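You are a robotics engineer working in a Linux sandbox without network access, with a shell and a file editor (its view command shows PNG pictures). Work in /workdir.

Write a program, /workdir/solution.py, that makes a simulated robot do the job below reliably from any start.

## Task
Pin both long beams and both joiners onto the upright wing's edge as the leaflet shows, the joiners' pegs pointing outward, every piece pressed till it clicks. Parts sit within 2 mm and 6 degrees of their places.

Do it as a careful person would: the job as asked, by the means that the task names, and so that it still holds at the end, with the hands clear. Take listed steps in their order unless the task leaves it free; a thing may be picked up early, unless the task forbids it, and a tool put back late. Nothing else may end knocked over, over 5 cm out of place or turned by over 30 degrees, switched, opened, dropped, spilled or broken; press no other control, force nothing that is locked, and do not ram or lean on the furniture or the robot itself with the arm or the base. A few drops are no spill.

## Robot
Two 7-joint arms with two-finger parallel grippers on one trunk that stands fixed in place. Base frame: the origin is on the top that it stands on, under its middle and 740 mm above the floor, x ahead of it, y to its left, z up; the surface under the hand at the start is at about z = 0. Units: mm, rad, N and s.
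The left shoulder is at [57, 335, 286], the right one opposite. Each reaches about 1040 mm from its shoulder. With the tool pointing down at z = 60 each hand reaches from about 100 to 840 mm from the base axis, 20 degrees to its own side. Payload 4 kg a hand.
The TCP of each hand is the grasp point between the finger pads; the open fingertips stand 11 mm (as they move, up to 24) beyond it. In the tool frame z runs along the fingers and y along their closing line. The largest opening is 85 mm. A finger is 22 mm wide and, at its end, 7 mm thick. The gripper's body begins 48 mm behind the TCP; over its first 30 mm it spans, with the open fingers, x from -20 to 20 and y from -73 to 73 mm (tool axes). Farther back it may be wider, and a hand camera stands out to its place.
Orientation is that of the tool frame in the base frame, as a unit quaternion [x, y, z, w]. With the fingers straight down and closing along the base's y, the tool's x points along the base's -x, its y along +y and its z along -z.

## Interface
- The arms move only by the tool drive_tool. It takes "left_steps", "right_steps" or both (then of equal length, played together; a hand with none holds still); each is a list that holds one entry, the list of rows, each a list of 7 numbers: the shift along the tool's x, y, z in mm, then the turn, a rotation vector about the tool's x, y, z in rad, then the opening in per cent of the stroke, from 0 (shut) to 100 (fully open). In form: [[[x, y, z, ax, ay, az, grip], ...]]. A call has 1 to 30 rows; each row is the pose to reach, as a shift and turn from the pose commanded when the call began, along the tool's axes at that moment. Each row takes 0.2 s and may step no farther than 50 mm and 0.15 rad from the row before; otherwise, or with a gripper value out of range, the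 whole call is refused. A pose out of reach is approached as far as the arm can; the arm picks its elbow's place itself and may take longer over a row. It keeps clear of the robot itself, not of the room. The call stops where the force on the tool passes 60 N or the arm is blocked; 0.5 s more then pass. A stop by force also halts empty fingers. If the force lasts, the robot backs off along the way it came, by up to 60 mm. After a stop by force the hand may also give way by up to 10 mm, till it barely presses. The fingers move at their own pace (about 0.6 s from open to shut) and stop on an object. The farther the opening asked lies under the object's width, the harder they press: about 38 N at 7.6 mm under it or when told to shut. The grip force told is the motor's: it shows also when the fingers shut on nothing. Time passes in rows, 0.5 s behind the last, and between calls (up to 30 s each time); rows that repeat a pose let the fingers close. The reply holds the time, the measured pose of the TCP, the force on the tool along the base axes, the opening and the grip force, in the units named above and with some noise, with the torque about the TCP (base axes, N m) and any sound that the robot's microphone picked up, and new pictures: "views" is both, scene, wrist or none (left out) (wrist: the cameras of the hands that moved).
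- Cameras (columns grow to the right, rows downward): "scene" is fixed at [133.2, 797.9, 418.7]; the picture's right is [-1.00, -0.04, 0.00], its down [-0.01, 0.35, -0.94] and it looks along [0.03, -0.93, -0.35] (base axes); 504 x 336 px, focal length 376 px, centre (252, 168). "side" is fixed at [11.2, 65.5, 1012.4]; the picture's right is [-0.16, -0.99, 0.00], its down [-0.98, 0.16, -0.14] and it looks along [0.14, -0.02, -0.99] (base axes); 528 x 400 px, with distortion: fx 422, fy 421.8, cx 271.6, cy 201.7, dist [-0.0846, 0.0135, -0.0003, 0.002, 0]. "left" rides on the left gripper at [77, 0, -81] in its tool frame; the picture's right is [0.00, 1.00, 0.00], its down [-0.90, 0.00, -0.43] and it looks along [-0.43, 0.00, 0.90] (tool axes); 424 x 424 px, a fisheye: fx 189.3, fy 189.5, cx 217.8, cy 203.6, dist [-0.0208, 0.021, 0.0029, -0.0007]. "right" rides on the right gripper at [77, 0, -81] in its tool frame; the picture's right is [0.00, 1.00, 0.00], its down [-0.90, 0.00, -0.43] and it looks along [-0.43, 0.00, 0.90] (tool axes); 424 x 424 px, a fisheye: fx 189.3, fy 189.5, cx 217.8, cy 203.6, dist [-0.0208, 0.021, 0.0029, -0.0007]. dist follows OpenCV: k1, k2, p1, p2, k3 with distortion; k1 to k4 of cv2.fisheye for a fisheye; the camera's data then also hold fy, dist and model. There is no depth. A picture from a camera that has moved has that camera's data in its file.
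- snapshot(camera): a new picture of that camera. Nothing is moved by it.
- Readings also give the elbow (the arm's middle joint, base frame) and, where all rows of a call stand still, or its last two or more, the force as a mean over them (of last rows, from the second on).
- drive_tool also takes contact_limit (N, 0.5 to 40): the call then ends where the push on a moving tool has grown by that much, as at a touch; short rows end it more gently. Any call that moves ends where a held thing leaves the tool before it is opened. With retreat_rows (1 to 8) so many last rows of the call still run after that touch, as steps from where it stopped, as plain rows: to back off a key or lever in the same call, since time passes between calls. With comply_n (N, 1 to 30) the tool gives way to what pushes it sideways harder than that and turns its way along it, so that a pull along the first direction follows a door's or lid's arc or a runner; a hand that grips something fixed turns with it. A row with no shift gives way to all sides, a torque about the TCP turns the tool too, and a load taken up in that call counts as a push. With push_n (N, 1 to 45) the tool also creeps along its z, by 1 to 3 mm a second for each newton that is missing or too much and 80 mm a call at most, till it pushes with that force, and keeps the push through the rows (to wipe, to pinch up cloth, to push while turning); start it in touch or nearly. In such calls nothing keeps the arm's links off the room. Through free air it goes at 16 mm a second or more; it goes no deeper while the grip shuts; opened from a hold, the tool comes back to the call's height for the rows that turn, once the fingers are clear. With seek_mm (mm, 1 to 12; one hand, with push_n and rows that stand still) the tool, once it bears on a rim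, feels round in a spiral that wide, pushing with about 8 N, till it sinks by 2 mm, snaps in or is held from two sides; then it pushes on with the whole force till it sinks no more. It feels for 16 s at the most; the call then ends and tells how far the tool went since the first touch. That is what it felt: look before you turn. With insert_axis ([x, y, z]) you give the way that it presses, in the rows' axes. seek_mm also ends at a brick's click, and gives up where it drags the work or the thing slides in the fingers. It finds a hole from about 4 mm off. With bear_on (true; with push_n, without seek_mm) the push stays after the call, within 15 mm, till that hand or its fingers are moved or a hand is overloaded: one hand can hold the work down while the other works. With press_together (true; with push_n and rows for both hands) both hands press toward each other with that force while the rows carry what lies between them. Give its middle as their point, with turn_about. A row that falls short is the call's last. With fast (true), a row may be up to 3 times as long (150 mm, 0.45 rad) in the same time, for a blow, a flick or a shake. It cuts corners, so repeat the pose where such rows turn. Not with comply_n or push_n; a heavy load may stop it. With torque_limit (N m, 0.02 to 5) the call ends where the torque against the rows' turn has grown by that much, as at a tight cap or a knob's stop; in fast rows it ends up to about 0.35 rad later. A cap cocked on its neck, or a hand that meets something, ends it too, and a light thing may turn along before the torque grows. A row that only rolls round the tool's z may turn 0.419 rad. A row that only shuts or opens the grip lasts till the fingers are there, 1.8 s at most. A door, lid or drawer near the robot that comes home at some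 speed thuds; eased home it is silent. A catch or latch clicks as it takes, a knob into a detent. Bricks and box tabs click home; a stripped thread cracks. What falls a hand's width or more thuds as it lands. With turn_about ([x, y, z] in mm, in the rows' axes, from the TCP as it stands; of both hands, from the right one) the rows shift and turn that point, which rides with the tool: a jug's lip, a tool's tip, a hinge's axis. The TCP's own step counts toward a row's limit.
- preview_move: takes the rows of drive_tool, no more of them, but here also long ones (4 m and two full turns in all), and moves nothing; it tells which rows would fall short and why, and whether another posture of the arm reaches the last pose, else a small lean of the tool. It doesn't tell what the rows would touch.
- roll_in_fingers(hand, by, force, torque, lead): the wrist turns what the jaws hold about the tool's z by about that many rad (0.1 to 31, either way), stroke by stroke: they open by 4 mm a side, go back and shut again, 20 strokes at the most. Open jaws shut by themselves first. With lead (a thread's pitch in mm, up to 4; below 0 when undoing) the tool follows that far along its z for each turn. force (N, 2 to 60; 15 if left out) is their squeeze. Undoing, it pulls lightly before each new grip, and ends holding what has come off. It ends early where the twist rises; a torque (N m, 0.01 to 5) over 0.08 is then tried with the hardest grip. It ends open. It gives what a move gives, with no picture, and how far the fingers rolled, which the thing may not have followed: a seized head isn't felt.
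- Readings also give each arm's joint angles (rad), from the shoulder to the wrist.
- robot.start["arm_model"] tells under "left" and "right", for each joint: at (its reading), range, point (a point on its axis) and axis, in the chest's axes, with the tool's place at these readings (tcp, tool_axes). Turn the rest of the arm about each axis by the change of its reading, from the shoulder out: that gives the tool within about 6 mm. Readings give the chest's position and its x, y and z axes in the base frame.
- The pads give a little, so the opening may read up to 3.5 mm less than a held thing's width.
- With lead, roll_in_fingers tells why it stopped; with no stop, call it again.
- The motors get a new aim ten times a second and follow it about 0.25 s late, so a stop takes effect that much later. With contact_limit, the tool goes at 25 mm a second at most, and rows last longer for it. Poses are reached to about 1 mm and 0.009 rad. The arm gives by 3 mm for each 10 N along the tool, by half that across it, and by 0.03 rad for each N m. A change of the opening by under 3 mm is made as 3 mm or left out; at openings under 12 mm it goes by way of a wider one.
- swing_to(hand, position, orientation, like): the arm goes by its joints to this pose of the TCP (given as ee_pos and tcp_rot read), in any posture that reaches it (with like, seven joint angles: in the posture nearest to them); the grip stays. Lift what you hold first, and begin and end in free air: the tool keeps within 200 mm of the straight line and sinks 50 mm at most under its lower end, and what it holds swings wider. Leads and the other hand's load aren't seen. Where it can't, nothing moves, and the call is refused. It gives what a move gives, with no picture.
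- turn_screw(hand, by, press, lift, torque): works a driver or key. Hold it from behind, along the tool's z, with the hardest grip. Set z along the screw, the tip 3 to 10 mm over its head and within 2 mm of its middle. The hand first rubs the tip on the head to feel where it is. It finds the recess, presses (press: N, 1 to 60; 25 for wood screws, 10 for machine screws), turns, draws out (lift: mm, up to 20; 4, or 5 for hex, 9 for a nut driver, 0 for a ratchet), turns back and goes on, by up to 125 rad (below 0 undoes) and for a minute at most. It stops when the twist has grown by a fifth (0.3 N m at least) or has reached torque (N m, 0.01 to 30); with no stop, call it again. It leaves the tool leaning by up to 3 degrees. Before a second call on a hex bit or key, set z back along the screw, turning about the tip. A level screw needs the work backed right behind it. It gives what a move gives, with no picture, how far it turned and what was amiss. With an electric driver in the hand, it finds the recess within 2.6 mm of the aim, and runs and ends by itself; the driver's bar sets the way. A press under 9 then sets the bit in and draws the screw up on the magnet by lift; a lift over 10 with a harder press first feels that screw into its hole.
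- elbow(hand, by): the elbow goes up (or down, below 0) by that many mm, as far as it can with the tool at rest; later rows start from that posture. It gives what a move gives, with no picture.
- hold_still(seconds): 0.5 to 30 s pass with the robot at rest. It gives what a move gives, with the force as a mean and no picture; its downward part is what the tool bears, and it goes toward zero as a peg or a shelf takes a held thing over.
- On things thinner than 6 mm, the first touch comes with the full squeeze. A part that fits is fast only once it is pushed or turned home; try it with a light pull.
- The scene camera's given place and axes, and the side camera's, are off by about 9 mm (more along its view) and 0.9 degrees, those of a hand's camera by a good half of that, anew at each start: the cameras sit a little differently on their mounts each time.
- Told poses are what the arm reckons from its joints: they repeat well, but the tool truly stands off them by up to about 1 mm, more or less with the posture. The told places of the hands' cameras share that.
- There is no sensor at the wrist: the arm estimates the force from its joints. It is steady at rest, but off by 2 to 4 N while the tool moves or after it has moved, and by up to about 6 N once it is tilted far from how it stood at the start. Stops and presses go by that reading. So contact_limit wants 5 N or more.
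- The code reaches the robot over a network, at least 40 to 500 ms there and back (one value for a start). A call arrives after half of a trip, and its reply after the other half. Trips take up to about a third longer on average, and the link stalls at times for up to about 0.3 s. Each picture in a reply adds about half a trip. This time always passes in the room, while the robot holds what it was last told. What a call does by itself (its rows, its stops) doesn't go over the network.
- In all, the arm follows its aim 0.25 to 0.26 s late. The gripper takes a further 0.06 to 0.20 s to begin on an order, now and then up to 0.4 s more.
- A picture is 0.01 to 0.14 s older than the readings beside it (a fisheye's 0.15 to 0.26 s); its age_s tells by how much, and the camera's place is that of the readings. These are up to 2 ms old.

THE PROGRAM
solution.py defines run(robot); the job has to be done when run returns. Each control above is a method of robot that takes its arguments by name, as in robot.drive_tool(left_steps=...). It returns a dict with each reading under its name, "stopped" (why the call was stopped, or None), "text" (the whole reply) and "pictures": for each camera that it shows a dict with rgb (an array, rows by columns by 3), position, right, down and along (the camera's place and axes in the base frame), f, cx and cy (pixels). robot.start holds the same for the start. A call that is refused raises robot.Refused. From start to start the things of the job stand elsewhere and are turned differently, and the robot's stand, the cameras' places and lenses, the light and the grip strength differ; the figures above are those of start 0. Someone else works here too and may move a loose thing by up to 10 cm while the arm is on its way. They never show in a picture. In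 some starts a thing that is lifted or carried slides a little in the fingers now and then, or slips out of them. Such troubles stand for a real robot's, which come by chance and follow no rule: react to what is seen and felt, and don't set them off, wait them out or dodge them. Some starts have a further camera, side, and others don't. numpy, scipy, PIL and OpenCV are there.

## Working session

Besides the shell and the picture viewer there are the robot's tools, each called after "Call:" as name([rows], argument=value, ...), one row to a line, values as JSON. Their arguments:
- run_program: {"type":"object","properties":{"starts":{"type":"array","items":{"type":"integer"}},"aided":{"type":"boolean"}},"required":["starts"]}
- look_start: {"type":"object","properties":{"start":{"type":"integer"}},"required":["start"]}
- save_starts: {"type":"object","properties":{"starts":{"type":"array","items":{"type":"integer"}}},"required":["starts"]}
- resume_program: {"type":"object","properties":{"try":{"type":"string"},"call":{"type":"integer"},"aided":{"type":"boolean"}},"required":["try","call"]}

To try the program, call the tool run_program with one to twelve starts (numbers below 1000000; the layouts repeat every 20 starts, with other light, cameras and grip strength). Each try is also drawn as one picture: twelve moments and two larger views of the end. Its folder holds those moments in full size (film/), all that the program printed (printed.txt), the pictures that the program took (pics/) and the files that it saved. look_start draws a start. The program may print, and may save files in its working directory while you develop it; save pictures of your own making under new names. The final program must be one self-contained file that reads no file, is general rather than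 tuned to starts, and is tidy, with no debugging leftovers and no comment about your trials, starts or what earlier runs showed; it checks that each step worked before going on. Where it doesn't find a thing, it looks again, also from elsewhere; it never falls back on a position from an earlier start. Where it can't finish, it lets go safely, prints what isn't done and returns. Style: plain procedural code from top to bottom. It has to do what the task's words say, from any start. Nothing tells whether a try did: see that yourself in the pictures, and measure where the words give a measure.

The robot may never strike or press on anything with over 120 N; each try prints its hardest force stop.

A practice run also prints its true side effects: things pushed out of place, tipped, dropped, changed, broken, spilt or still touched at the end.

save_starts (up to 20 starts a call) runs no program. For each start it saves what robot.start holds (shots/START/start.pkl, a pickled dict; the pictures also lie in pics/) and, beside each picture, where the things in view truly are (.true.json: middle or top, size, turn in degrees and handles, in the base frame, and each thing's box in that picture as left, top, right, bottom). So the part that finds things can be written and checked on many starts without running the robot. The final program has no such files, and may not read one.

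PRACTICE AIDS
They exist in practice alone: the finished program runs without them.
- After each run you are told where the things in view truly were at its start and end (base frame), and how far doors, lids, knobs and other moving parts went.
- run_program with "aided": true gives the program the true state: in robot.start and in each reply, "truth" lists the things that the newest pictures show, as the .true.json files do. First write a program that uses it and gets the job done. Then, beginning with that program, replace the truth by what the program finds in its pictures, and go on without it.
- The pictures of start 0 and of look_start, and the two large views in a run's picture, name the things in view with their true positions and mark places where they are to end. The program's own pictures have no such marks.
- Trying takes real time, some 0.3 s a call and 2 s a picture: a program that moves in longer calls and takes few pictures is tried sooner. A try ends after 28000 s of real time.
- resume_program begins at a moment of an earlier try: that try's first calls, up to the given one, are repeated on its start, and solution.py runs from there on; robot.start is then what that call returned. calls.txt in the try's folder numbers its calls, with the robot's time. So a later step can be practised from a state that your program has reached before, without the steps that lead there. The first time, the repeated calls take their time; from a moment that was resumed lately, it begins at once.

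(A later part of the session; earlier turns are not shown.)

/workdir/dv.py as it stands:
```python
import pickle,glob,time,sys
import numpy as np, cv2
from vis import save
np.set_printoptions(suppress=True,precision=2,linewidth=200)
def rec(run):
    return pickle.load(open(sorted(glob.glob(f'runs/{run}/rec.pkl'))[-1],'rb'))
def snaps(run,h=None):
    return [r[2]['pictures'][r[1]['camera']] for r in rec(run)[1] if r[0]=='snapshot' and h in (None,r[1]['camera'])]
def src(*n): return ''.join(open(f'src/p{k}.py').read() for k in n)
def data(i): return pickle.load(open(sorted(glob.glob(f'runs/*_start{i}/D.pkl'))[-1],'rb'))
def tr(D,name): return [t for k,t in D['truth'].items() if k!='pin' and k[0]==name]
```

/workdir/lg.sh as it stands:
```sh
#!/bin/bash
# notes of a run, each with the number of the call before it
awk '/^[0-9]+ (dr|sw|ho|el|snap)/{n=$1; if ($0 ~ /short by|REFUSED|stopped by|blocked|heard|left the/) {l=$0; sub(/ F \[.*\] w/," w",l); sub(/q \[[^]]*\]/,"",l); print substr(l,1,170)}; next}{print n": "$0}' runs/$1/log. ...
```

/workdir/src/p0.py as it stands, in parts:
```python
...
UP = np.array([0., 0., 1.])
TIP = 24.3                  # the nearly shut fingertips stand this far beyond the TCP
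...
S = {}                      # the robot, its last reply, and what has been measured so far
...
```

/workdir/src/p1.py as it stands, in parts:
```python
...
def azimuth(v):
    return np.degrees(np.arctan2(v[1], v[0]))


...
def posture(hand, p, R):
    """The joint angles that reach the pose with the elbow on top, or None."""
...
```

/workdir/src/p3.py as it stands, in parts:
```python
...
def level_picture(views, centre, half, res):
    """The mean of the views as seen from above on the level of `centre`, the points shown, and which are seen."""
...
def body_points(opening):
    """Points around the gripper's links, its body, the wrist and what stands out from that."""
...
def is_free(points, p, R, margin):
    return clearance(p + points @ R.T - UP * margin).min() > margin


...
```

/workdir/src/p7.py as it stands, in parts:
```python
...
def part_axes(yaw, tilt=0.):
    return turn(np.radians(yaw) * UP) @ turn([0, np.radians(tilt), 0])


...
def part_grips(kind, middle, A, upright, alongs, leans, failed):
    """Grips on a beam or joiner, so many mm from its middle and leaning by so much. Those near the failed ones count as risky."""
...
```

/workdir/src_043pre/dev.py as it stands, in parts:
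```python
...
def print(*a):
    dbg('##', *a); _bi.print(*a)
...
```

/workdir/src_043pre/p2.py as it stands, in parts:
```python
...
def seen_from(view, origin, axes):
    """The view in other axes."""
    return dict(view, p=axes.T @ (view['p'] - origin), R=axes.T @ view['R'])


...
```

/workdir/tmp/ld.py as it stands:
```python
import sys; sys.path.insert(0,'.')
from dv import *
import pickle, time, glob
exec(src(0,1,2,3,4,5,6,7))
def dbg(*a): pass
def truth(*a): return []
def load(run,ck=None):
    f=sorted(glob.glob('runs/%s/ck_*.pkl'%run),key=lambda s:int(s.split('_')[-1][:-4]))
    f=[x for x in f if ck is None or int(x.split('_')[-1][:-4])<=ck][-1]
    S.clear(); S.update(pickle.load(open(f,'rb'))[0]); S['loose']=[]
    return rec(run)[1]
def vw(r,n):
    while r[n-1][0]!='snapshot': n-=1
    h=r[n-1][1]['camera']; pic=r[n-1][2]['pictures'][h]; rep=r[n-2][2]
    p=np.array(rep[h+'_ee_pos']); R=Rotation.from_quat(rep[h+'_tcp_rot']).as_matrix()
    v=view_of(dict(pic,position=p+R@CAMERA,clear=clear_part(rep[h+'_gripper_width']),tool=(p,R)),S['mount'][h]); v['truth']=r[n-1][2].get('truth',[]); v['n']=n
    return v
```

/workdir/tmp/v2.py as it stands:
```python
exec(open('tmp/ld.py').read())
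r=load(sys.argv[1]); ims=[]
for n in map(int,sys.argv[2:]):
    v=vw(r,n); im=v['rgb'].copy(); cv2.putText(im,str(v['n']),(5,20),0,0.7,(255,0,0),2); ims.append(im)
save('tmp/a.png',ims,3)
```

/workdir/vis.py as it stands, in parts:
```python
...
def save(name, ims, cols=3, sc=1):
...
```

```bash
cd /workdir; cat > tmp/st.py <<'EOF'
import glob,re,numpy as np
num=lambda s:[float(x) for x in re.findall(r'-?\d+\.?\d*',s)]
for d in sorted(glob.glob('runs/03[56]*')+glob.glob('runs/04[024]*')):
    L=open(d+'/log.txt').read().split('\n'); rows=[]; held=[]; cur=None
    for i,l in enumerate(L):
        if l.startswith('held l') and 'pin' in l: held.append((24 if 'long' in l else 16,num(l)[2]))
        if l.startswith('in hand'):
            v=num(l); cur=dict(f=v[0],fit=v[2],out=v[3]); held=held[-2:]
        if l.startswith('down') and cur and held:
            cur['true']=np.mean([z+n/2-24.3 for n,z in held]); cur['n']=held[0][0]
            h=num(l)[4]; j=i+1; F=[]
            while not L[j].startswith('pushed'):
                m=re.search(r' F \[([^]]*)\]',L[j]); F+= [num(m[1])[2]] if m else []; j+=1
                if j>=len(L)-1: break
            ok=any('snap' in x for x in L[i:j])
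            rows.append('%s f%.1f e%.1f h%.1f F%.0f%s'%('L' if cur['n']==24 else 'S',cur['f'],cur['out']-cur['true'],h,max(F+[0]),'' if ok else '!'))
            fit=cur['fit']
            if ok: cur=None
    if rows: print(d[5:].replace('_start','/'),fit,' | '.join(rows))
EOF
python tmp/st.py
```

```text
035/10 0.84 L f0.8 e0.4 h4.6 F8 | L f0.8 e0.2 h5.2 F9 | S f1.0 e-0.0 h1.4 F12 | S f1.0 e0.1 h4.6 F10 | S f0.8 e0.5 h7.3 F0! | S f0.8 e0.5 h1.0 F13 | S f0.9 e0.2 h4.3 F10
035/11 0.91 L f0.7 e-0.4 h5.8 F10 | L f0.3 e-0.3 h4.7 F12 | S f0.4 e-0.7 h1.6 F18 | S f0.4 e-0.2 h5.8 F12
035/18 0.88 L f1.5 e0.2 h5.8 F10
035/2 0.93 L f0.7 e-0.3 h5.4 F11 | L f0.8 e-0.2 h5.0 F13 | S f0.8 e-0.1 h1.1 F14 | S f0.6 e-0.1 h5.5 F12
035/7 0.69 L f-1.5 e1.5 h2.8 F10 | L f-1.5 e1.9 h3.6 F10 | S f-1.1 e1.2 h4.2 F11 | S f-0.2 e0.1 h5.7 F9 | S f0.0 e0.3 h0.8 F14 | S f0.2 e0.2 h1.0 F14
035/9 0.83 L f-0.1 e-0.6 h5.7 F10 | L f0.1 e-0.6 h4.9 F9 | S f0.1 e-0.2 h6.0 F9 | S f-0.1 e-0.6 h1.6 F13
036/11 0.92 L f0.5 e-0.3 h4.5 F12 | L f0.5 e0.1 h5.4 F12 | S f0.3 e-0.3 h1.5 F16 | S f0.3 e-0.1 h5.9 F13 | S f0.3 e-0.3 h1.3 F17 | S f0.5 e-0.2 h5.7 F12
036/12 0.84 L f0.3 e0.2 h4.4 F9 | L f-0.1 e0.3 h5.2 F6 | S f0.5 e-0.0 h1.2 F11 | S f0.0 e0.1 h5.5 F9 | S f0.5 e-0.3 h1.3 F13 | S f0.0 e-0.1 h6.0 F10
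036/14 0.98 L f-0.2 e0.2 h4.5 F12 | L f-0.3 e0.1 h4.6 F12 | S f-0.3 e-0.1 h4.7 F13 | S f-0.2 e-0.2 h5.5 F12 | S f0.0 e0.2 h1.0 F16 | S f0.0 e0.0 h1.2 F16
036/16 0.92 L f0.1 e0.0 h6.0 F10 | L f0.4 e-0.2 h5.0 F10 | S f0.0 e-0.5 h2.0 F15 | S f0.2 e-0.6 h1.7 F14 | S f0.1 e-0.5 h5.9 F10 | S f0.2 e-0.4 h6.5 F0! | S f0.2 e-0.4 h6.1 F10
036/17 0.92 L f-0.3 e0.5 h5.2 F10 | L f-0.4 e0.7 h3.6 F10 | S f-0.2 e0.4 h0.7 F13 | S f-0.5 e0.8 h4.1 F10 | S f-0.4 e0.7 h0.7 F14 | S f-0.2 e0.5 h4.2 F9
036/18 0.89 L f1.5 e-0.0 h5.9 F11
036/2 0.92 L f0.5 e0.1 h5.4 F10 | L f0.5 e-0.3 h5.2 F11 | S f0.5 e-0.1 h4.5 F11 | S f0.6 e-0.3 h1.1 F15 | S f0.6 e-0.3 h4.5 F12 | S f0.8 e-0.0 h0.7 F13
036/9 0.82 L f-0.4 e-0.4 h5.9 F9 | L f-0.1 e-0.1 h4.7 F10 | S f-0.2 e-0.3 h8.2 F0! | S f-0.2 e-0.3 h1.5 F13 | S f-0.3 e-0.8 h6.2 F9 | S f-0.2 e-0.8 h1.8 F12 | S f-0.3 e-0.4 h5.2 F10
040/101 0.59 L f-1.5 e1.4 h3.1 F11 | L f1.0 e-0.3 h4.8 F8 | S f-1.5 e1.7 h6.0 F14 | S f-1.5 e1.3 h4.0 F10 | S f-1.5 e1.2 h4.0 F10 | S f-1.5 e1.5 h0.9 F13
040/103 0.75 L f0.8 e0.0 h5.5 F7 | L f0.7 e-0.1 h5.4 F8 | S f0.6 e-0.2 h4.7 F8 | S f0.6 e-0.1 h1.4 F11 | S f0.8 e-0.1 h1.4 F11 | S f0.9 e-0.2 h5.5 F7
040/107 0.94 L f-0.5 e-0.2 h4.7 F10 | L f-0.4 e-0.3 h5.8 F10 | S f-0.5 e-0.2 h5.9 F9 | S f-0.5 e-0.5 h1.6 F13 | S f-0.3 e-0.2 h6.4 F0! | S f-0.3 e-0.2 h5.9 F9 | S f-0.5 e-0.4 h1.0 F13
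040/114 0.94 L f0.7 e0.0 h5.8 F11 | L f0.8 e0.1 h4.7 F10 | S f0.9 e-0.1 h1.3 F12 | S f0.5 e0.0 h5.9 F11 | S f0.7 e-0.0 h4.5 F10 | S f0.8 e0.1 h1.5 F13
040/115 0.9 L f0.6 e-0.3 h4.5 F8 | L f0.4 e-0.1 h4.6 F8 | S f0.2 e-0.3 h5.9 F12 | S f0.2 e0.1 h1.2 F15 | S f0.4 e-0.0 h7.6 F0! | S f0.4 e-0.0 h1.2 F15 | S f0.3 e-0.3 h5.7 F10
040/118 0.81 L f0.7 e-0.5 h4.8 F10
040/119 0.84 L f0.7 e-0.1 h6.0 F10
040/18 0.88 L f1.5 e0.4 h5.5 F10 | L f1.5 e0.2 h5.4 F11 | S f1.5 e0.5 h5.4 F9 | S f1.5 e-0.2 h1.4 F16 | S f1.5 e0.3 h4.8 F10 | S f1.5 e-0.0 h1.1 F14
042/107 0.94 L f-0.4 e-0.2 h5.6 F9 | L f-0.3 e-0.2 h5.9 F9 | S f-0.5 e-0.4 h1.2 F14 | S f-0.3 e-0.5 h5.6 F11
042/113 0.73 L f-0.5 e0.3 h5.8 F8 | L f-0.5 e0.6 h5.3 F9 | S f-0.3 e0.6 h5.5 F9 | S f-0.4 e0.6 h0.7 F12 | S f-0.8 e0.1 h5.4 F8 | S f-0.6 e0.5 h0.6 F12
042/118 0.82 L f0.6 e-0.2 h5.2 F8 | L f0.4 e-0.2 h5.6 F9 | S f0.5 e-0.4 h4.9 F10 | S f0.6 e-0.8 h6.5 F0! | S f0.6 e-0.8 h8.3 F0! | S f0.6 e-0.8 h8.1 F0! | S f0.6 e-0.8 h6.2 F11 | S f0.2 e-0.1 h1.1 F14 | S f0.3 e-0.0 h1.2 F15
042/119 0.86 L f0.8 e-0.5 h7.9 F0! | L f0.8 e-0.5 h5.7 F9 | L f0.9 e-0.6 h6.0 F10 | S f0.5 e-0.3 h1.4 F12 | S f0.8 e-0.4 h6.2 F11 | S f1.0 e-0.9 h6.3 F9 | S f0.5 e-0.8 h1.6 F12
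042/207 0.88 L f1.0 e-0.1 h5.6 F10 | L f0.8 e-0.3 h6.1 F10 | S f1.1 e-0.1 h6.1 F8 | S f1.0 e-0.5 h7.9 F0! | S f1.0 e-0.5 h8.0 F0! | S f1.0 e-0.5 h8.2 F0! | S f1.0 e-0.5 h8.0 F0! | S f1.0 e-0.5 h1.4 F12 | S f1.1 e-0.6 h5.5 F10 | S f1.1 e-0.2 h1.4 F14
042/215 0.88 L f0.6 e-0.0 h4.6 F10 | L f0.3 e0.0 h4.8 F11 | S f0.7 e-0.5 h6.0 F12 | S f0.7 e-0.5 h1.8 F13 | S f0.5 e-0.4 h7.6 F0! | S f0.5 e-0.4 h1.6 F13 | S f0.4 e-0.5 h5.3 F10
042/218 0.96 L f-0.7 e0.0 h5.7 F10 | L f-0.9 e-0.1 h5.8 F9 | S f-0.6 e-0.7 h5.1 F10 | S f-0.9 e-0.4 h5.8 F8 | S f-0.7 e-0.5 h1.4 F14 | S f-0.8 e-0.4 h1.5 F14
042/219 0.78 L f0.3 e0.5 h4.1 F9 | L f0.7 e-0.1 h6.0 F10 | S f0.5 e-0.3 h1.3 F13 | S f0.4 e-0.2 h5.9 F10 | S f0.4 e-0.3 h5.9 F10 | S f0.4 e0.0 h1.1 F12
044/21 0.9 L f1.2 e-0.5 h5.5 F10 | L f1.2 e0.2 h5.5 F10 | S f1.1 e-0.1 h5.9 F10 | S f1.1 e-0.4 h5.8 F10 | S f1.1 e-0.6 h1.1 F14 | S f1.3 e-0.6 h1.3 F14
044/24 0.66 L f0.5 e-0.3 h4.8 F11 | L f-1.5 e2.0 h5.2 F19! | L f-1.5 e2.0 h4.7 F19! | L f-1.5 e2.0 h3.8 F18!
044/25 0.68 L f-0.3 e0.5 h5.6 F9 | L f0.1 e0.3 h5.2 F9 | S f0.0 e-0.2 h4.9 F8 | S f0.1 e0.3 h4.5 F11
044/26 0.7 L f0.1 e-0.2 h5.8 F12 | L f0.1 e0.0 h5.5 F13 | S f-0.1 e0.1 h5.8 F13 | S f0.2 e-0.3 h1.4 F17 | S f0.1 e0.3 h5.5 F14 | S f0.0 e-0.1 h0.9 F16
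044/28 0.77 L f0.7 e-0.6 h7.3 F0! | L f0.7 e-0.6 h7.5 F0! | L f0.7 e-0.6 h7.2 F0! | L f0.7 e-0.6 h7.7 F0! | L f0.7 e-0.6 h7.0 F0! | L f0.7 e-0.6 h7.2 F0! | L f0.7 e-0.6 h9.3 F0! | L f0.7 e-0.6 h7.1 F10 | L f0.6 e-0.2 h5.1 F9 | S f0.7 e-0.3 h5.9 F11 | S f0.6 e-0.0 h1.2 F15 | S f0.5 e-0.0 h5.5 F10 | S f0.5 e-0.1 h1.2 F13
044/31 0.97 L f-0.2 e-0.5 h6.2 F10 | L f-0.2 e-0.3 h5.7 F9 | S f-0.1 e-0.3 h6.0 F10 | S f-0.3 e-0.5 h1.7 F14 | S f-0.1 e-0.7 h6.4 F0! | S f-0.1 e-0.7 h8.2 F0! | S f-0.1 e-0.7 h6.7 F11 | S f0.1 e-0.6 h1.8 F15
```

```bash
cd /workdir; cat > tmp/st2.py <<'EOF'
import glob,re,numpy as np,sys
num=lambda s:[float(x) for x in re.findall(r'-?\d+\.?\d*',s)]
for d in sys.argv[1:]:
    L=open('runs/'+d+'/log.txt').read().split('\n'); piece=''
    for i,l in enumerate(L):
        if l.startswith('CK'): piece=l[13:-4][:22]
        if l.startswith('down'):
            h=num(l)[4]; z0=num(L[i-1].split('[')[1])[2]; j=i+1; P=['%.1f:%.0f'%(h,num(l)[7])]
            while not L[j].startswith('pushed'):
                m=re.search(r'(\[[^]]*\]) F \[([^]]*)\]',L[j]); P+=['%.1f:%.0f'%(num(m[1])[2]-z0+h,num(m[2])[2])] if m else []; j+=1
            if len(P)>1: print(piece,' '.join(P),'*' if any('snap' in x for x in L[i:j]) else '')
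EOF
python tmp/st2.py 044_start26 036_start11 044_start24 036_start14 | cut -c1-170; cat > tmp/fe.py <<'EOF'
exec(open('tmp/ld.py').read())
ims=[]
for run,ns in (('044_start24',(272,275)),('044_start24',(157,160)),('040_start101',None),('035_start7',None),('044_start31',None),('044_start25',None)):
    r=load(run); S['mount']
    if ns is None: ns=[i+1 for i,c in enumerate(r) if c[0]=='snapshot' and c[1]['camera']=='right' and i>60 and np.linalg.norm(np.array(r[i-1][2]['left_ee_pos'])-r[i-1][2]['right_ee_pos'])<120][:2]
    V=[]
    for n in ns:
        v=vw(r,n); rep=r[n-2][2]; p=np.array(rep['left_ee_pos']); R=Rotation.from_quat(rep['left_tcp_rot']).as_matrix()
        V.append(seen_from(v,p,R[:,[2,0,1]]*[1,-1,-1]))
    rgb=level_picture(V,np.array([TIP,0,6]),(18,18),0.1)[0].astype(np.uint8); rgb[180,::4]=(0,255,0); ims.append(rgb)
save('tmp/a.png',ims,3)
EOF
python tmp/fe.py
```

```text
left long pi 5.8:3 5.8:4 5.4:7 5.4:7 4.3:8 3.7:8 3.6:9 3.0:12 0.8:6 *
right long pin 5.5:4 5.6:5 5.3:7 5.3:7 4.7:7 4.6:8 3.7:9 3.1:10 3.1:10 2.6:13 -0.3:7 *
short pin left of the  5.8:5 5.8:7 5.4:8 5.4:8 5.0:10 4.4:10 4.1:10 3.1:11 2.8:13 0.0:8 *
short pin right of the 1.4:5 1.3:7 1.2:9 1.2:9 1.2:12 1.1:14 1.0:17 0.9:17 -0.3:17 *
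lower beam 1.3:5 1.2:7 1.0:9 1.0:9 0.9:12 0.8:15 0.9:15 0.9:17 0.8:20 0.7:22 0.7:22 0.6:24 -0.3:26 *
right joiner 1.2:6 1.2:8 1.2:8 1.1:10 1.1:12 1.0:14 0.7:16 0.7:16 -0.2:17 *
left short pin in the  5.5:4 5.6:5 5.2:8 5.0:9 4.0:10 3.7:11 3.6:10 3.0:13 2.7:14 0.9:9 *
right short pin in the 0.9:8 1.2:8 1.1:10 1.0:13 1.0:13 1.0:15 -0.3:16 *
upper beam 0.5:2 0.4:5 0.3:7 0.3:7 0.3:10 0.2:12 0.2:14 0.2:16 0.3:16 0.2:18 0.2:20 0.1:23 -0.1:23 -0.1:25 -0.9:27 *
left joiner  1.0:5 0.9:9 0.7:12 0.8:11 0.7:14 -0.4:15 *
left long pi 4.5:1 4.5:1 4.5:4 4.4:6 4.2:8 4.2:8 3.6:10 2.9:11 2.8:12 0.4:8 *
right long pin 5.4:4 5.5:5 5.4:7 5.4:7 5.2:8 4.3:9 3.8:10 3.8:10 3.3:12 3.3:12 -0.3:9 *
short pin left of the  1.5:5 1.4:7 1.3:10 1.3:12 1.3:12 1.2:14 1.1:16 1.1:16 0.1:15 *
short pin right of the 5.9:5 6.0:6 5.8:8 5.8:8 5.1:9 5.0:10 4.1:10 3.7:12 3.6:12 3.2:13 3.0:13 -0.5:8 *
lower beam 1.2:4 1.1:6 1.1:8 1.1:8 1.0:10 1.0:12 1.0:15 0.8:15 0.7:17 0.7:19 0.5:21 0.5:20 -0.2:22 *
right joiner 0.9:6 0.8:9 0.8:9 0.8:10 0.7:12 0.7:14 0.7:14 0.6:16 0.5:18 0.5:19 0.5:19 -0.7:19 *
left short pin in the  1.3:3 1.2:5 1.1:7 1.1:7 1.1:9 1.0:12 0.9:14 0.9:14 0.9:16 -0.2:17 *
right short pin in the 5.7:4 5.9:6 5.8:7 5.4:9 5.4:8 4.5:10 4.4:10 3.7:11 3.3:12 3.2:12 0.1:10 *
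upper beam 0.9:4 0.9:6 0.9:6 0.9:8 0.8:10 0.8:12 0.8:12 0.8:14 0.7:16 0.7:17 0.7:20 0.7:20 0.6:22 0.5:24 -0.6:25 *
left joiner 1.2:5 1.1:7 1.1:7 1.0:9 0.8:11 0.7:14 0.6:16 0.6:16 -0.4:16 *
left long pi 4.8:2 4.9:2 4.7:5 4.4:7 4.3:8 3.4:10 3.1:11 3.1:11 1.0:6 *
right long pin 5.2:2 5.2:4 5.2:4 5.2:6 5.2:9 5.6:11 5.6:14 5.6:14 5.6:16 5.0:18 4.9:18 4.4:19 
right long pin 4.7:2 4.6:4 4.6:4 4.6:7 4.5:9 4.5:12 4.4:14 4.4:14 4.5:16 3.8:17 3.6:18 2.7:19 
right long pin 3.8:1 3.7:3 3.7:3 3.6:6 3.6:8 3.5:11 3.5:10 3.4:13 3.1:15 -0.2:9 -0.2:11 -0.2:14 -0.3:16 -0.3:16 -0.4:18 
left long pi 4.5:3 4.5:5 4.5:6 4.4:8 3.9:8 3.8:8 3.2:11 3.2:11 2.9:12 0.0:6 *
right long pin 4.6:-0 5.0:-0 4.6:2 4.6:5 4.6:5 4.4:6 3.7:8 3.5:9 2.9:11 2.7:12 -0.7:8 *
short pin left of the  4.7:0 4.7:4 4.7:4 4.5:7 4.5:7 4.1:7 3.3:9 3.0:11 2.9:13 -0.1:9 *
short pin right of the 5.5:2 5.5:4 5.4:5 5.4:5 4.9:7 4.8:8 3.9:10 3.5:10 3.1:12 3.0:12 2.7:12 -0.7:7 *
lower beam 1.3:5 1.1:6 1.1:8 1.0:10 0.9:13 0.9:13 0.9:15 0.7:17 0.5:19 0.4:20 0.2:22 -0.6:22 *
right joiner 1.4:6 1.4:6 1.3:8 1.2:10 1.2:11 1.2:11 1.1:13 1.1:15 1.0:16 1.0:16 0.1:17 *
left short pin in the  1.0:5 0.9:7 0.9:7 0.8:9 0.7:12 0.7:14 0.7:14 0.6:16 -0.2:15 *
right short pin in the 1.2:4 1.1:7 1.1:7 1.1:8 1.0:11 1.0:12 1.0:12 0.9:13 0.9:15 -0.4:16 *
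upper beam  1.2:5 1.2:6 1.2:8 1.1:10 1.1:10 1.1:12 1.1:14 1.0:16 1.0:18 1.0:18 0.9:20 0.9:22 0.7:24 0.0:23 *
left joiner  1.6:6 1.5:8 1.5:10 1.2:13 1.2:13 1.1:15 1.1:17 0.1:18 *
```

View /workdir/tmp/a.png

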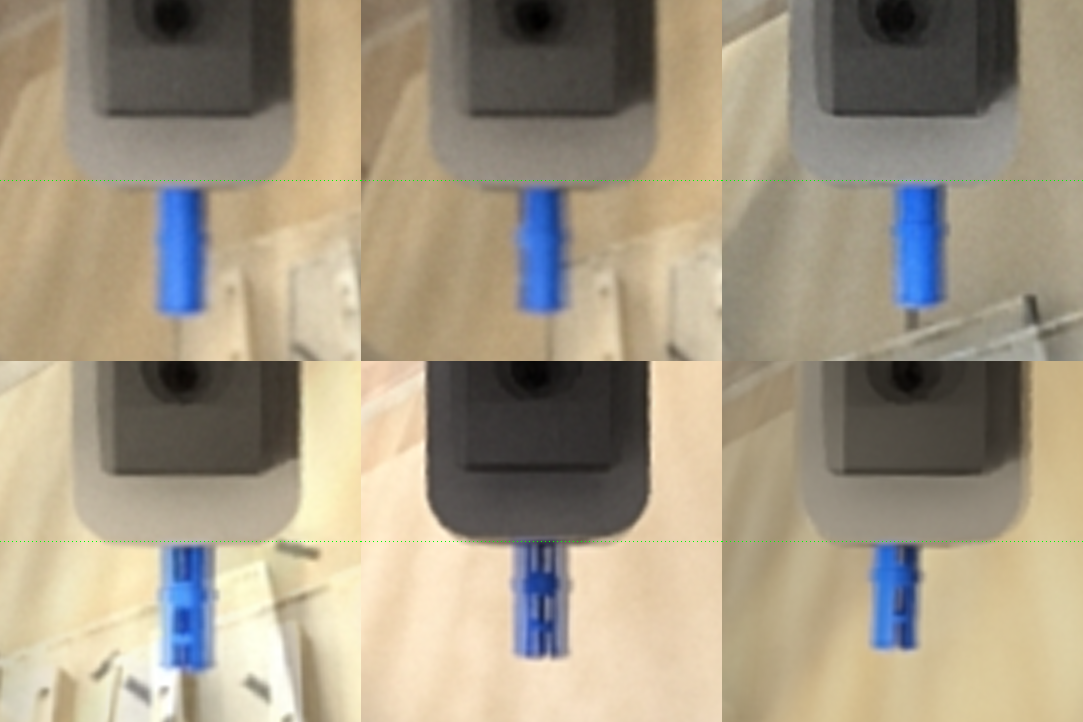

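```bash
cd /workdir; ./lg.sh 044_start25 | grep -vE "fits|rough|elbow|beam tray|short by|out of reach|low swing|reseat" | grep "CK ===== the lower beam" -A62 | cut -c1-130
```

```text
816: CK ===== the lower beam 816
822: edge [-0.2 0.2 0. ] [199.3 -55.5 102. ] -90 0.73 0.72 0.72
831: beam [ 262.9 -345.6 20. ] -99.9 0 0.22 True 0.84 [(B[264,-346,16],-100,0)]
831: grip risk 0.06 side -100 pitch 0 open 16 [ 267. -321.9 37.8]
838: width 7
839: drop at [ 152. -177. 142.]
840 drL 1609 4 [152.7,-165.5,153.8] w 16 q heard: thud
841: TROUBLE dropped on purpose
847: edge [ 0.3 -0.3 0. ] [199.6 -55.8 102. ] -89.7 0.71 0.7 0.68
856: grip risk 0.06 side -100 pitch 0 open 16 [ 227.4 -315.7 37.8]
863: width 7.7
868: down (0,0) [ 0.7 -0.9 1.2] [ 1.5 -1.8 2.2] 7
878 drL 1688 2 [200.4,-20.8,127.5] w 7 q heard: snap
878: pushed -7.9 [ 1. -1. -0.5] [-0.6 4.6 18.4] 7
881: CK ===== the right joiner 881
887: edge [ 0.2 -0.2 0. ] [199.7 -56. 110. ] -90 0.71 0.69 0.69
896: joiner [ 182.3 -364.7 20. ] -99.2 0 0.17 True 0.19 [(J[182,-369,16],-99,0)]
896: grip risk 1.10 side -29 pitch 0 open 21 [ 179.9 -367.9 33.2]
901: touch False [ 0.2 0.2 -4.1]
905: width 15.7
906 drL 1741 8 [296,-219.8,65.5] w 0 stopped in row 7 (left hand): the held thing left the tool; the commanded pose is now the mea
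906: TROUBLE a part has slipped from the fingers
912: edge [-4. -2.1 0. ] [196. -58. 110.] -88.6 0.55 0.55 0.69
921: joiner [ 351.6 -241.6 46. ] 22.6 0 -0.1 True 0.68 []
921: joiner [ 354.9 -240. 46. ] 20 0 -0.22 False 1.03 []
930: joiner [ 365.3 -229.7 12.5] 199.4 0 -0.01 True 1.03 [(J[361,-231,11],-163,87)]
930: joiner [ 364.8 -229.9 12.5] 199.4 0 0.12 False 1.06 [(J[361,-231,11],-163,87)]
930: grip risk 1.42 side 109 pitch 0 open 22 [ 357.2 -220.9 29.7]
935: touch True [-0. -0.8 2.7]
936: width 22.7
946: joiner [ 365.3 -229.5 12.5] -160 0 -0.03 True 0.94 [(J[361,-231,11],-163,87)]
946: joiner [ 364.4 -229.9 12.5] -160.6 0 0.11 False 1.05 [(J[361,-231,11],-163,87)]
955: joiner [ 281.2 -184.3 12.5] 250 0 -0 True 1.04 [(J[280,-188,14],-110,92)]
955: joiner [ 280.9 -184.7 12.5] 251.6 0 0.09 False 1.13 [(J[280,-188,14],-110,92)]
955: grip risk 0.31 side 2 pitch 0 open 24 [ 279.5 -187.7 29.7]
960: touch True [-0.2 -0.4 5.7]
961: width 24
970: joiner [ 281. -184.2 12.5] -111.6 0 0 True 0.97 [(J[280,-188,14],-110,92)]
970: joiner [ 280.8 -184.8 12.5] -112.2 0 0.11 False 1.09 [(J[280,-188,14],-110,92)]
970: grip risk 1.01 side 58 pitch 20 open 17 [ 279. -190.9 32. ]
975: touch True [ 0. -0.2 8.7]
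976: width 16
986: joiner [ 280.7 -183.9 12.5] -110.6 0 0 True 1 [(J[280,-188,14],-110,92)]
986: joiner [ 280.4 -184.3 12.5] -110.6 0 0.1 False 1.11 [(J[280,-188,14],-110,92)]
986: grip risk 1.13 side 169 pitch 40 open 24 [ 286.2 -188.6 31.1]
991: touch True [-0.4 0.2 5.9]
992: width 24
1002: joiner [ 287. -181.7 46. ] -109.4 0 -0.03 True 0.64 []
1002: joiner [ 280.5 -184.1 12.5] -109.4 0 0.09 False 1.17 [(J[280,-188,14],-110,92)]
1004: sweep 1.07 side -40 pitch 0 [ 289.9 -205. 29.7] [-7.7 6.4 0. ]
1006: touch True [ 0.9 -0.4 4.7]
1017: joiner [ 287. -182.3 46. ] -109.4 0 -0.02 True 0.65 []
1017: joiner [ 280.8 -184.3 12.5] -111.6 0 0.08 False 1.17 [(J[280,-188,14],-110,92)]
1017: grip risk 1.75 side -122 pitch -20 open 17 [ 279.1 -190.4 32. ]
1021: touch True [ 0.2 -0.9 8.4]
1022: width 16
1032: joiner [ 281. -183.6 12.5] -110.6 0 -0.01 True 0.97 [(J[280,-188,14],-110,92)]
1032: joiner [ 280.8 -184.2 12.5] -110.6 0 0.09 False 1.1 [(J[280,-188,14],-110,92)]
1032: grip risk 2.02 side -1 pitch 0 open 24 [ 280.4 -187.1 29.7]
1036: touch True [-0.3 -0.1 5.7]
1037: width 24
1048: joiner [ 287. -181.7 46. ] -108.6 0 -0.02 True 0.65 []
1048: joiner [ 280.7 -184.1 12.5] -109.8 0 0.08 False 1.15 [(J[280,-188,14],-110,92)]
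```

```bash
cd /workdir; awk '/^887 /,/^913 /' runs/044_start25/log.txt | cut -c1-190; python - <<'EOF'
exec(open('tmp/ld.py').read())
r=load('044_start25',881)
for n in (887,890,893,896,909,912):
    v=vw(r,n); print(v['n'],[(t['name'],t['centre'],t['yaw'],t['tilt']) for t in v['truth'] if t['name'] in('upright wing','slotted holder','long beam')])
print(S['place'])
m=np.array([182.3,-364.7,20]); A=part_axes(-99.2)
for g in part_grips('joiner',m,A,True,[0],(0,6,-6,12,-12,25,-25),[]):
    risk,p,R,o=g; print(round(risk,2),p.round(1),round(azimuth(R[:,0])),round(np.degrees(np.arcsin(R[2,0]))),is_free(body_points(o),p,R,6),[posture('left',p+UP*z,R) is not None for z in (0,50)])
EOF
```

```text
887 snap left
edge [ 0.2 -0.2  0. ] [199.7 -56.  110. ] -90.0 0.71 0.69 0.69
888 drL 1706 11 [206.5, -262.2, 152.6] F [0.9, -1.4, -1.1] w 14.7 q [1.2, 0.9, -0.4, 1.1, 0.3, 1.3, -0.2]  
889 hoR 1707 0 [308.3, -583.1, 354.7] F [0.5, -0.1, -0.9] w 14.1 q [-0.8, 0.1, 0.0, 1.6, -0.0, 1.4, 0.0]  
890 snap left
beam tray (array([ 226.79074246, -339.76875296,    9.        ]), np.float64(-99.4)) 0.94 [('beam tray', [228.0, -340.0, 7.0], -99.0, 0)]
fits True [0.86, 0.81, 0.8, 0.82, 0.77] 5
rough [ 182.7 -364.9   20. ] -100.0 0.1
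891 drL 1712 10 [236.6, -299.3, 57.9] F [1.0, -1.2, -0.1] w 14.7 q [1.1, 1.1, -0.6, 0.9, 0.6, 1.2, 1.0]  
892 hoR 1714 0 [308.3, -583.2, 354.7] F [0.6, 0.0, -0.9] w 14.1 q [-0.8, 0.1, 0.0, 1.6, -0.0, 1.4, 0.0]  
893 snap left
894 drL 1717 7 [217.2, -289.5, 58.3] F [0.3, -1.6, -0.9] w 14.7 q [1.2, 1.1, -0.4, 1.0, 0.4, 1.1, 0.2]  
895 hoR 1718 0 [308.2, -583.2, 354.7] F [0.6, 0.0, -0.9] w 14.1 q [-0.8, 0.1, 0.0, 1.6, -0.0, 1.4, 0.0]  
896 snap left
fits True [0.92, 0.78, 0.69, 0.85, 0.67] 5
fits True [0.93] 1
joiner [ 182.3 -364.7   20. ] -99.2 0 0.17 True 0.19 [('joiner', [182.0, -369.0, 16.0], -99.0, 0)]
grip risk 1.10 side -29 pitch 0 open 21 [ 179.9 -367.9   33.2]
897 drL 1727 11 [180.8, -368.1, 61.0] F [1.2, -1.6, -0.5] w 20.8 q [1.4, 1.2, -0.2, 0.5, 0.2, 1.4, -0.9]  
898 drL 1728 2 [180.5, -367.8, 48.9] F [2.4, 0.4, 0.9] w 20.8 q   
899 hoR 1729 0 [308.3, -583.2, 354.7] F [0.6, 0.0, -0.9] w 14.1 q [-0.8, 0.1, 0.0, 1.6, -0.0, 1.4, 0.0]  
900 drL 1731 3 [180.3, -367.6, 37.0] F [1.0, -0.9, -0.7] w 20.8 q  {'contact_limit': 6} 
901 drL 1732 6 [180.1, -367.7, 29.1] F [1.2, -0.6, 1.5] w 20.8 q  {'contact_limit': 6} 
touch False [ 0.2  0.2 -4.1]
902 drL 1734 2 [180.2, -367.7, 30.9] F [0.8, -1.3, -0.1] w 20.8 q   
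903 drL 1736 4 [180.2, -367.7, 31.0] F [0.7, -1.3, 0.2] w 15.7 q   
904 drL 1737 4 [180.2, -367.6, 31.0] F [0.6, -0.6, 0.4] w 15.7 q   
905 drL 1739 6 [180.0, -367.5, 65.2] F [1.0, -2.0, -3.2] w 15.7 q   
width 15.7
906 drL 1741 8 [296.0, -219.8, 65.5] F [1.0, -1.6, -0.8] w 0.0 q [1.1, 0.9, -0.2, 1.2, 0.2, 1.0, -0.8]  stopped in row 7 (left hand): the held thing left the tool; the commanded pose is now 
TROUBLE a part has slipped from the fingers
907 drL 1744 9 [198.3, -2.9, 178.5] F [0.6, -1.6, -0.4] w 0.0 q [0.7, 0.4, -0.6, 2.0, 0.3, 0.9, 0.1]  
908 hoR 1745 0 [308.3, -583.2, 354.7] F [0.4, -0.1, -0.9] w 14.1 q [-0.8, 0.1, 0.0, 1.6, -0.0, 1.4, 0.0]  
909 snap left
910 drL 1747 4 [198.0, 76.8, 178.7] F [1.0, -2.0, -0.9] w 0.0 q   
911 hoR 1749 0 [308.3, -583.2, 354.7] F [0.5, -0.1, -1.0] w 14.1 q [-0.8, 0.1, 0.0, 1.6, -0.0, 1.4, 0.0]  
912 snap left
edge [-4.  -2.1  0. ] [196. -58. 110.] -88.6 0.55 0.55 0.69
913 drL 1757 11 [206.5, -261.6, 153.4] F [2.3, -0.5, 0.1] w 16.0 q [1.1, 0.9, -0.4, 1.1, 0.3, 1.3, -0.2]  
887 [('long beam', [200.0, -44.0, 106.0], -90.0, 0), ('long beam', [150.0, -197.0, 4.0], -95.0, 0), ('upright wing', [200.0, -60.0, 58.0], -90.0, 0), ('slotted holder', [200.0, -60.0, 19.0], -90.0, 0)]
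890 [('long beam', [200.0, -44.0, 106.0], -90.0, 0), ('long beam', [150.0, -197.0, 4.0], -95.0, 0), ('upright wing', [200.0, -60.0, 58.0], -90.0, 0), ('slotted holder', [200.0, -60.0, 19.0], -90.0, 0)]
893 [('long beam', [200.0, -44.0, 106.0], -90.0, 0), ('long beam', [150.0, -197.0, 4.0], -95.0, 0), ('slotted holder', [200.0, -60.0, 19.0], -90.0, 0), ('upright wing', [200.0, -60.0, 58.0], -90.0, 0)]
896 [('long beam', [200.0, -44.0, 106.0], -90.0, 0), ('long beam', [150.0, -197.0, 4.0], -95.0, 0), ('slotted holder', [200.0, -60.0, 19.0], -90.0, 0), ('upright wing', [200.0, -60.0, 58.0], -90.0, 0)]
909 [('long beam', [196.0, -22.0, 106.0], -89.0, 0), ('long beam', [150.0, -197.0, 4.0], -95.0, 0), ('upright wing', [196.0, -38.0, 58.0], -89.0, 0), ('slotted holder', [196.0, -38.0, 19.0], -89.0, 0)]
912 [('long beam', [196.0, -22.0, 106.0], -89.0, 0), ('long beam', [150.0, -197.0, 4.0], -95.0, 0), ('upright wing', [196.0, -38.0, 58.0], -89.0, 0), ('slotted holder', [196.0, -38.0, 19.0], -89.0, 0)]
{'leaflet': (array([429., -66.,   6.]), np.float64(-87.75)), 'wing': (array([199.58, -55.75, 102.  ]), np.float64(-89.7)), 'pin tray': (array([222.14, 196.54,  19.  ]), np.float64(-90.69999999999999)), 'beam tray': (array([ 226.79, -340.27,    9.  ]), np.float64(-99.4))}
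0.0 [ 182.3 -364.7   37.8] -99 0 False [True, True]
0.0 [ 182.3 -364.7   37.8] 81 0 False [True, True]
0.03 [ 181.9 -367.1   38.2] -99 6 False [True, True]
0.03 [ 182.7 -362.3   38.2] 81 6 False [False, False]
0.03 [ 182.7 -362.3   38.2] -99 -6 False [False, False]
0.03 [ 181.9 -367.1   38.2] 81 -6 False [True, True]
0.06 [ 182.3 -364.5   38.8] -99 12 False [True, True]
0.06 [ 182.3 -364.9   38.8] 81 12 False [False, False]
0.06 [ 182.3 -364.9   38.8] -99 -12 False [False, False]
0.06 [ 182.3 -364.5   38.8] 81 -12 False [True, True]
0.12 [ 183.2 -359.    39.4] -99 25 False [True, True]
0.12 [ 181.4 -370.4   39.4] 81 25 True [False, False]
0.12 [ 181.4 -370.4   39.4] -99 -25 True [False, False]
0.12 [ 183.2 -359.    39.4] 81 -25 False [True, True]
```

```bash
cd /workdir; python tmp/v2.py 044_start25 915 918 930 949 955 970
```

```text
(no output)
```

```bash
cd /workdir; ls; ls src tmp runs 2>/dev/null | head -150; wc -l src/*.py; cat mk.sh lg.sh
```

```text
__pycache__
dv.py
ex1.py
ex10.py
ex11.py
ex12.py
ex13.py
ex14.py
ex15.py
ex16.py
ex17.py
ex18.py
ex19.py
ex2.py
ex20.py
ex21.py
ex22.py
ex3.py
ex4.py
ex5.py
ex6.py
ex7.py
ex8.py
ex9.py
exl.py
kin.py
lg.sh
lib0.py
lib1.py
mk.sh
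mkck.py
pics
runs
shots
solution.py
src
src_032
src_040
src_042
src_043pre
start0
t1.py
t2.py
t3.py
t4.py
t5.py
t6.py
tmp
vis.py
runs:
002_start0
003_start0
004_start0
005_start0
006_start0
006_start1
007_start10
007_start2
007_start3
007_start4
007_start5
007_start6
007_start7
007_start8
007_start9
008_start11
008_start12
008_start13
008_start14
008_start15
008_start16
008_start17
008_start18
008_start19
009_start9
010_start9
011_start9
012_start9
013_start9
014_start11
014_start15
015_start17
016_start0
016_start1
016_start2
016_start3
016_start4
016_start5
016_start6
016_start7
016_start8
016_start9
017_start3
017_start6
018_start9
019_start9
020_start9
021_start8
021_start9
022_start1
022_start2
022_start4
022_start5
023_start9
024_start9
025_start9
026_start9
027_start9
028_start9
029_start0
029_start1
029_start2
029_start3
030_start0
030_start1
030_start3
030_start4
031_start0
031_start1
031_start3
031_start4
032_start1
032_start3
032_start4
032_start5
032_start6
032_start7
032_start8
032_start9
033_start13
033_start15
033_start18
033_start19
033_start3
033_start4
033_start7
033_start9
034_start15
035_start10
035_start11
035_start18
035_start2
035_start7
035_start9
036_start11
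036_start12
036_start14
036_start16
036_start17
036_start18
036_start2
036_start9
037_start18
038_start3
039_start0
040_start101
040_start103
040_start107
040_start114
040_start115
040_start118
040_start119
040_start18
041_start7
042_start107
042_start113
042_start118
042_start119
042_start207
042_start215
042_start218
042_start219
043_start0
043_start12
043_start2
043_start3
044_start21
044_start24
044_start25
044_start26
044_start28
044_start31

src:
dev.py
p0.py
p1.py
p2.py
p3.py
p4.py
p5.py
p6.py
p7.py
p8.py

tmp:
a.png
b.png
c.png
   50 src/dev.py
   27 src/p0.py
  252 src/p1.py
  133 src/p2.py
  317 src/p3.py
  125 src/p4.py
  367 src/p5.py
   61 src/p6.py
  282 src/p7.py
   72 src/p8.py
 1686 total
#!/bin/bash
# dev build: sources, an optional experiment, and the logging wrapper
cat src/p[0-8].py $1 src/dev.py > solution.py && python -m py_compile solution.py
#!/bin/bash
# notes of a run, each with the number of the call before it
awk '/^[0-9]+ (dr|sw|ho|el|snap)/{n=$1; if ($0 ~ /short by|REFUSED|stopped by|blocked|heard|left the/) {l=$0; sub(/ F \[.*\] w/," w",l); sub(/q \[[^]]*\]/,"",l); print substr(l,1,170)}; next}{print n": "$0}' runs/$1/log.txt | sed "s/np.float64//g; s/  */ /g; s/\.0\b//g; s/'long pin', /L/g; s/'short pin', /S/g; s/'long beam', /B/g; s/'joiner', /J/g; s/, /,/g"
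```

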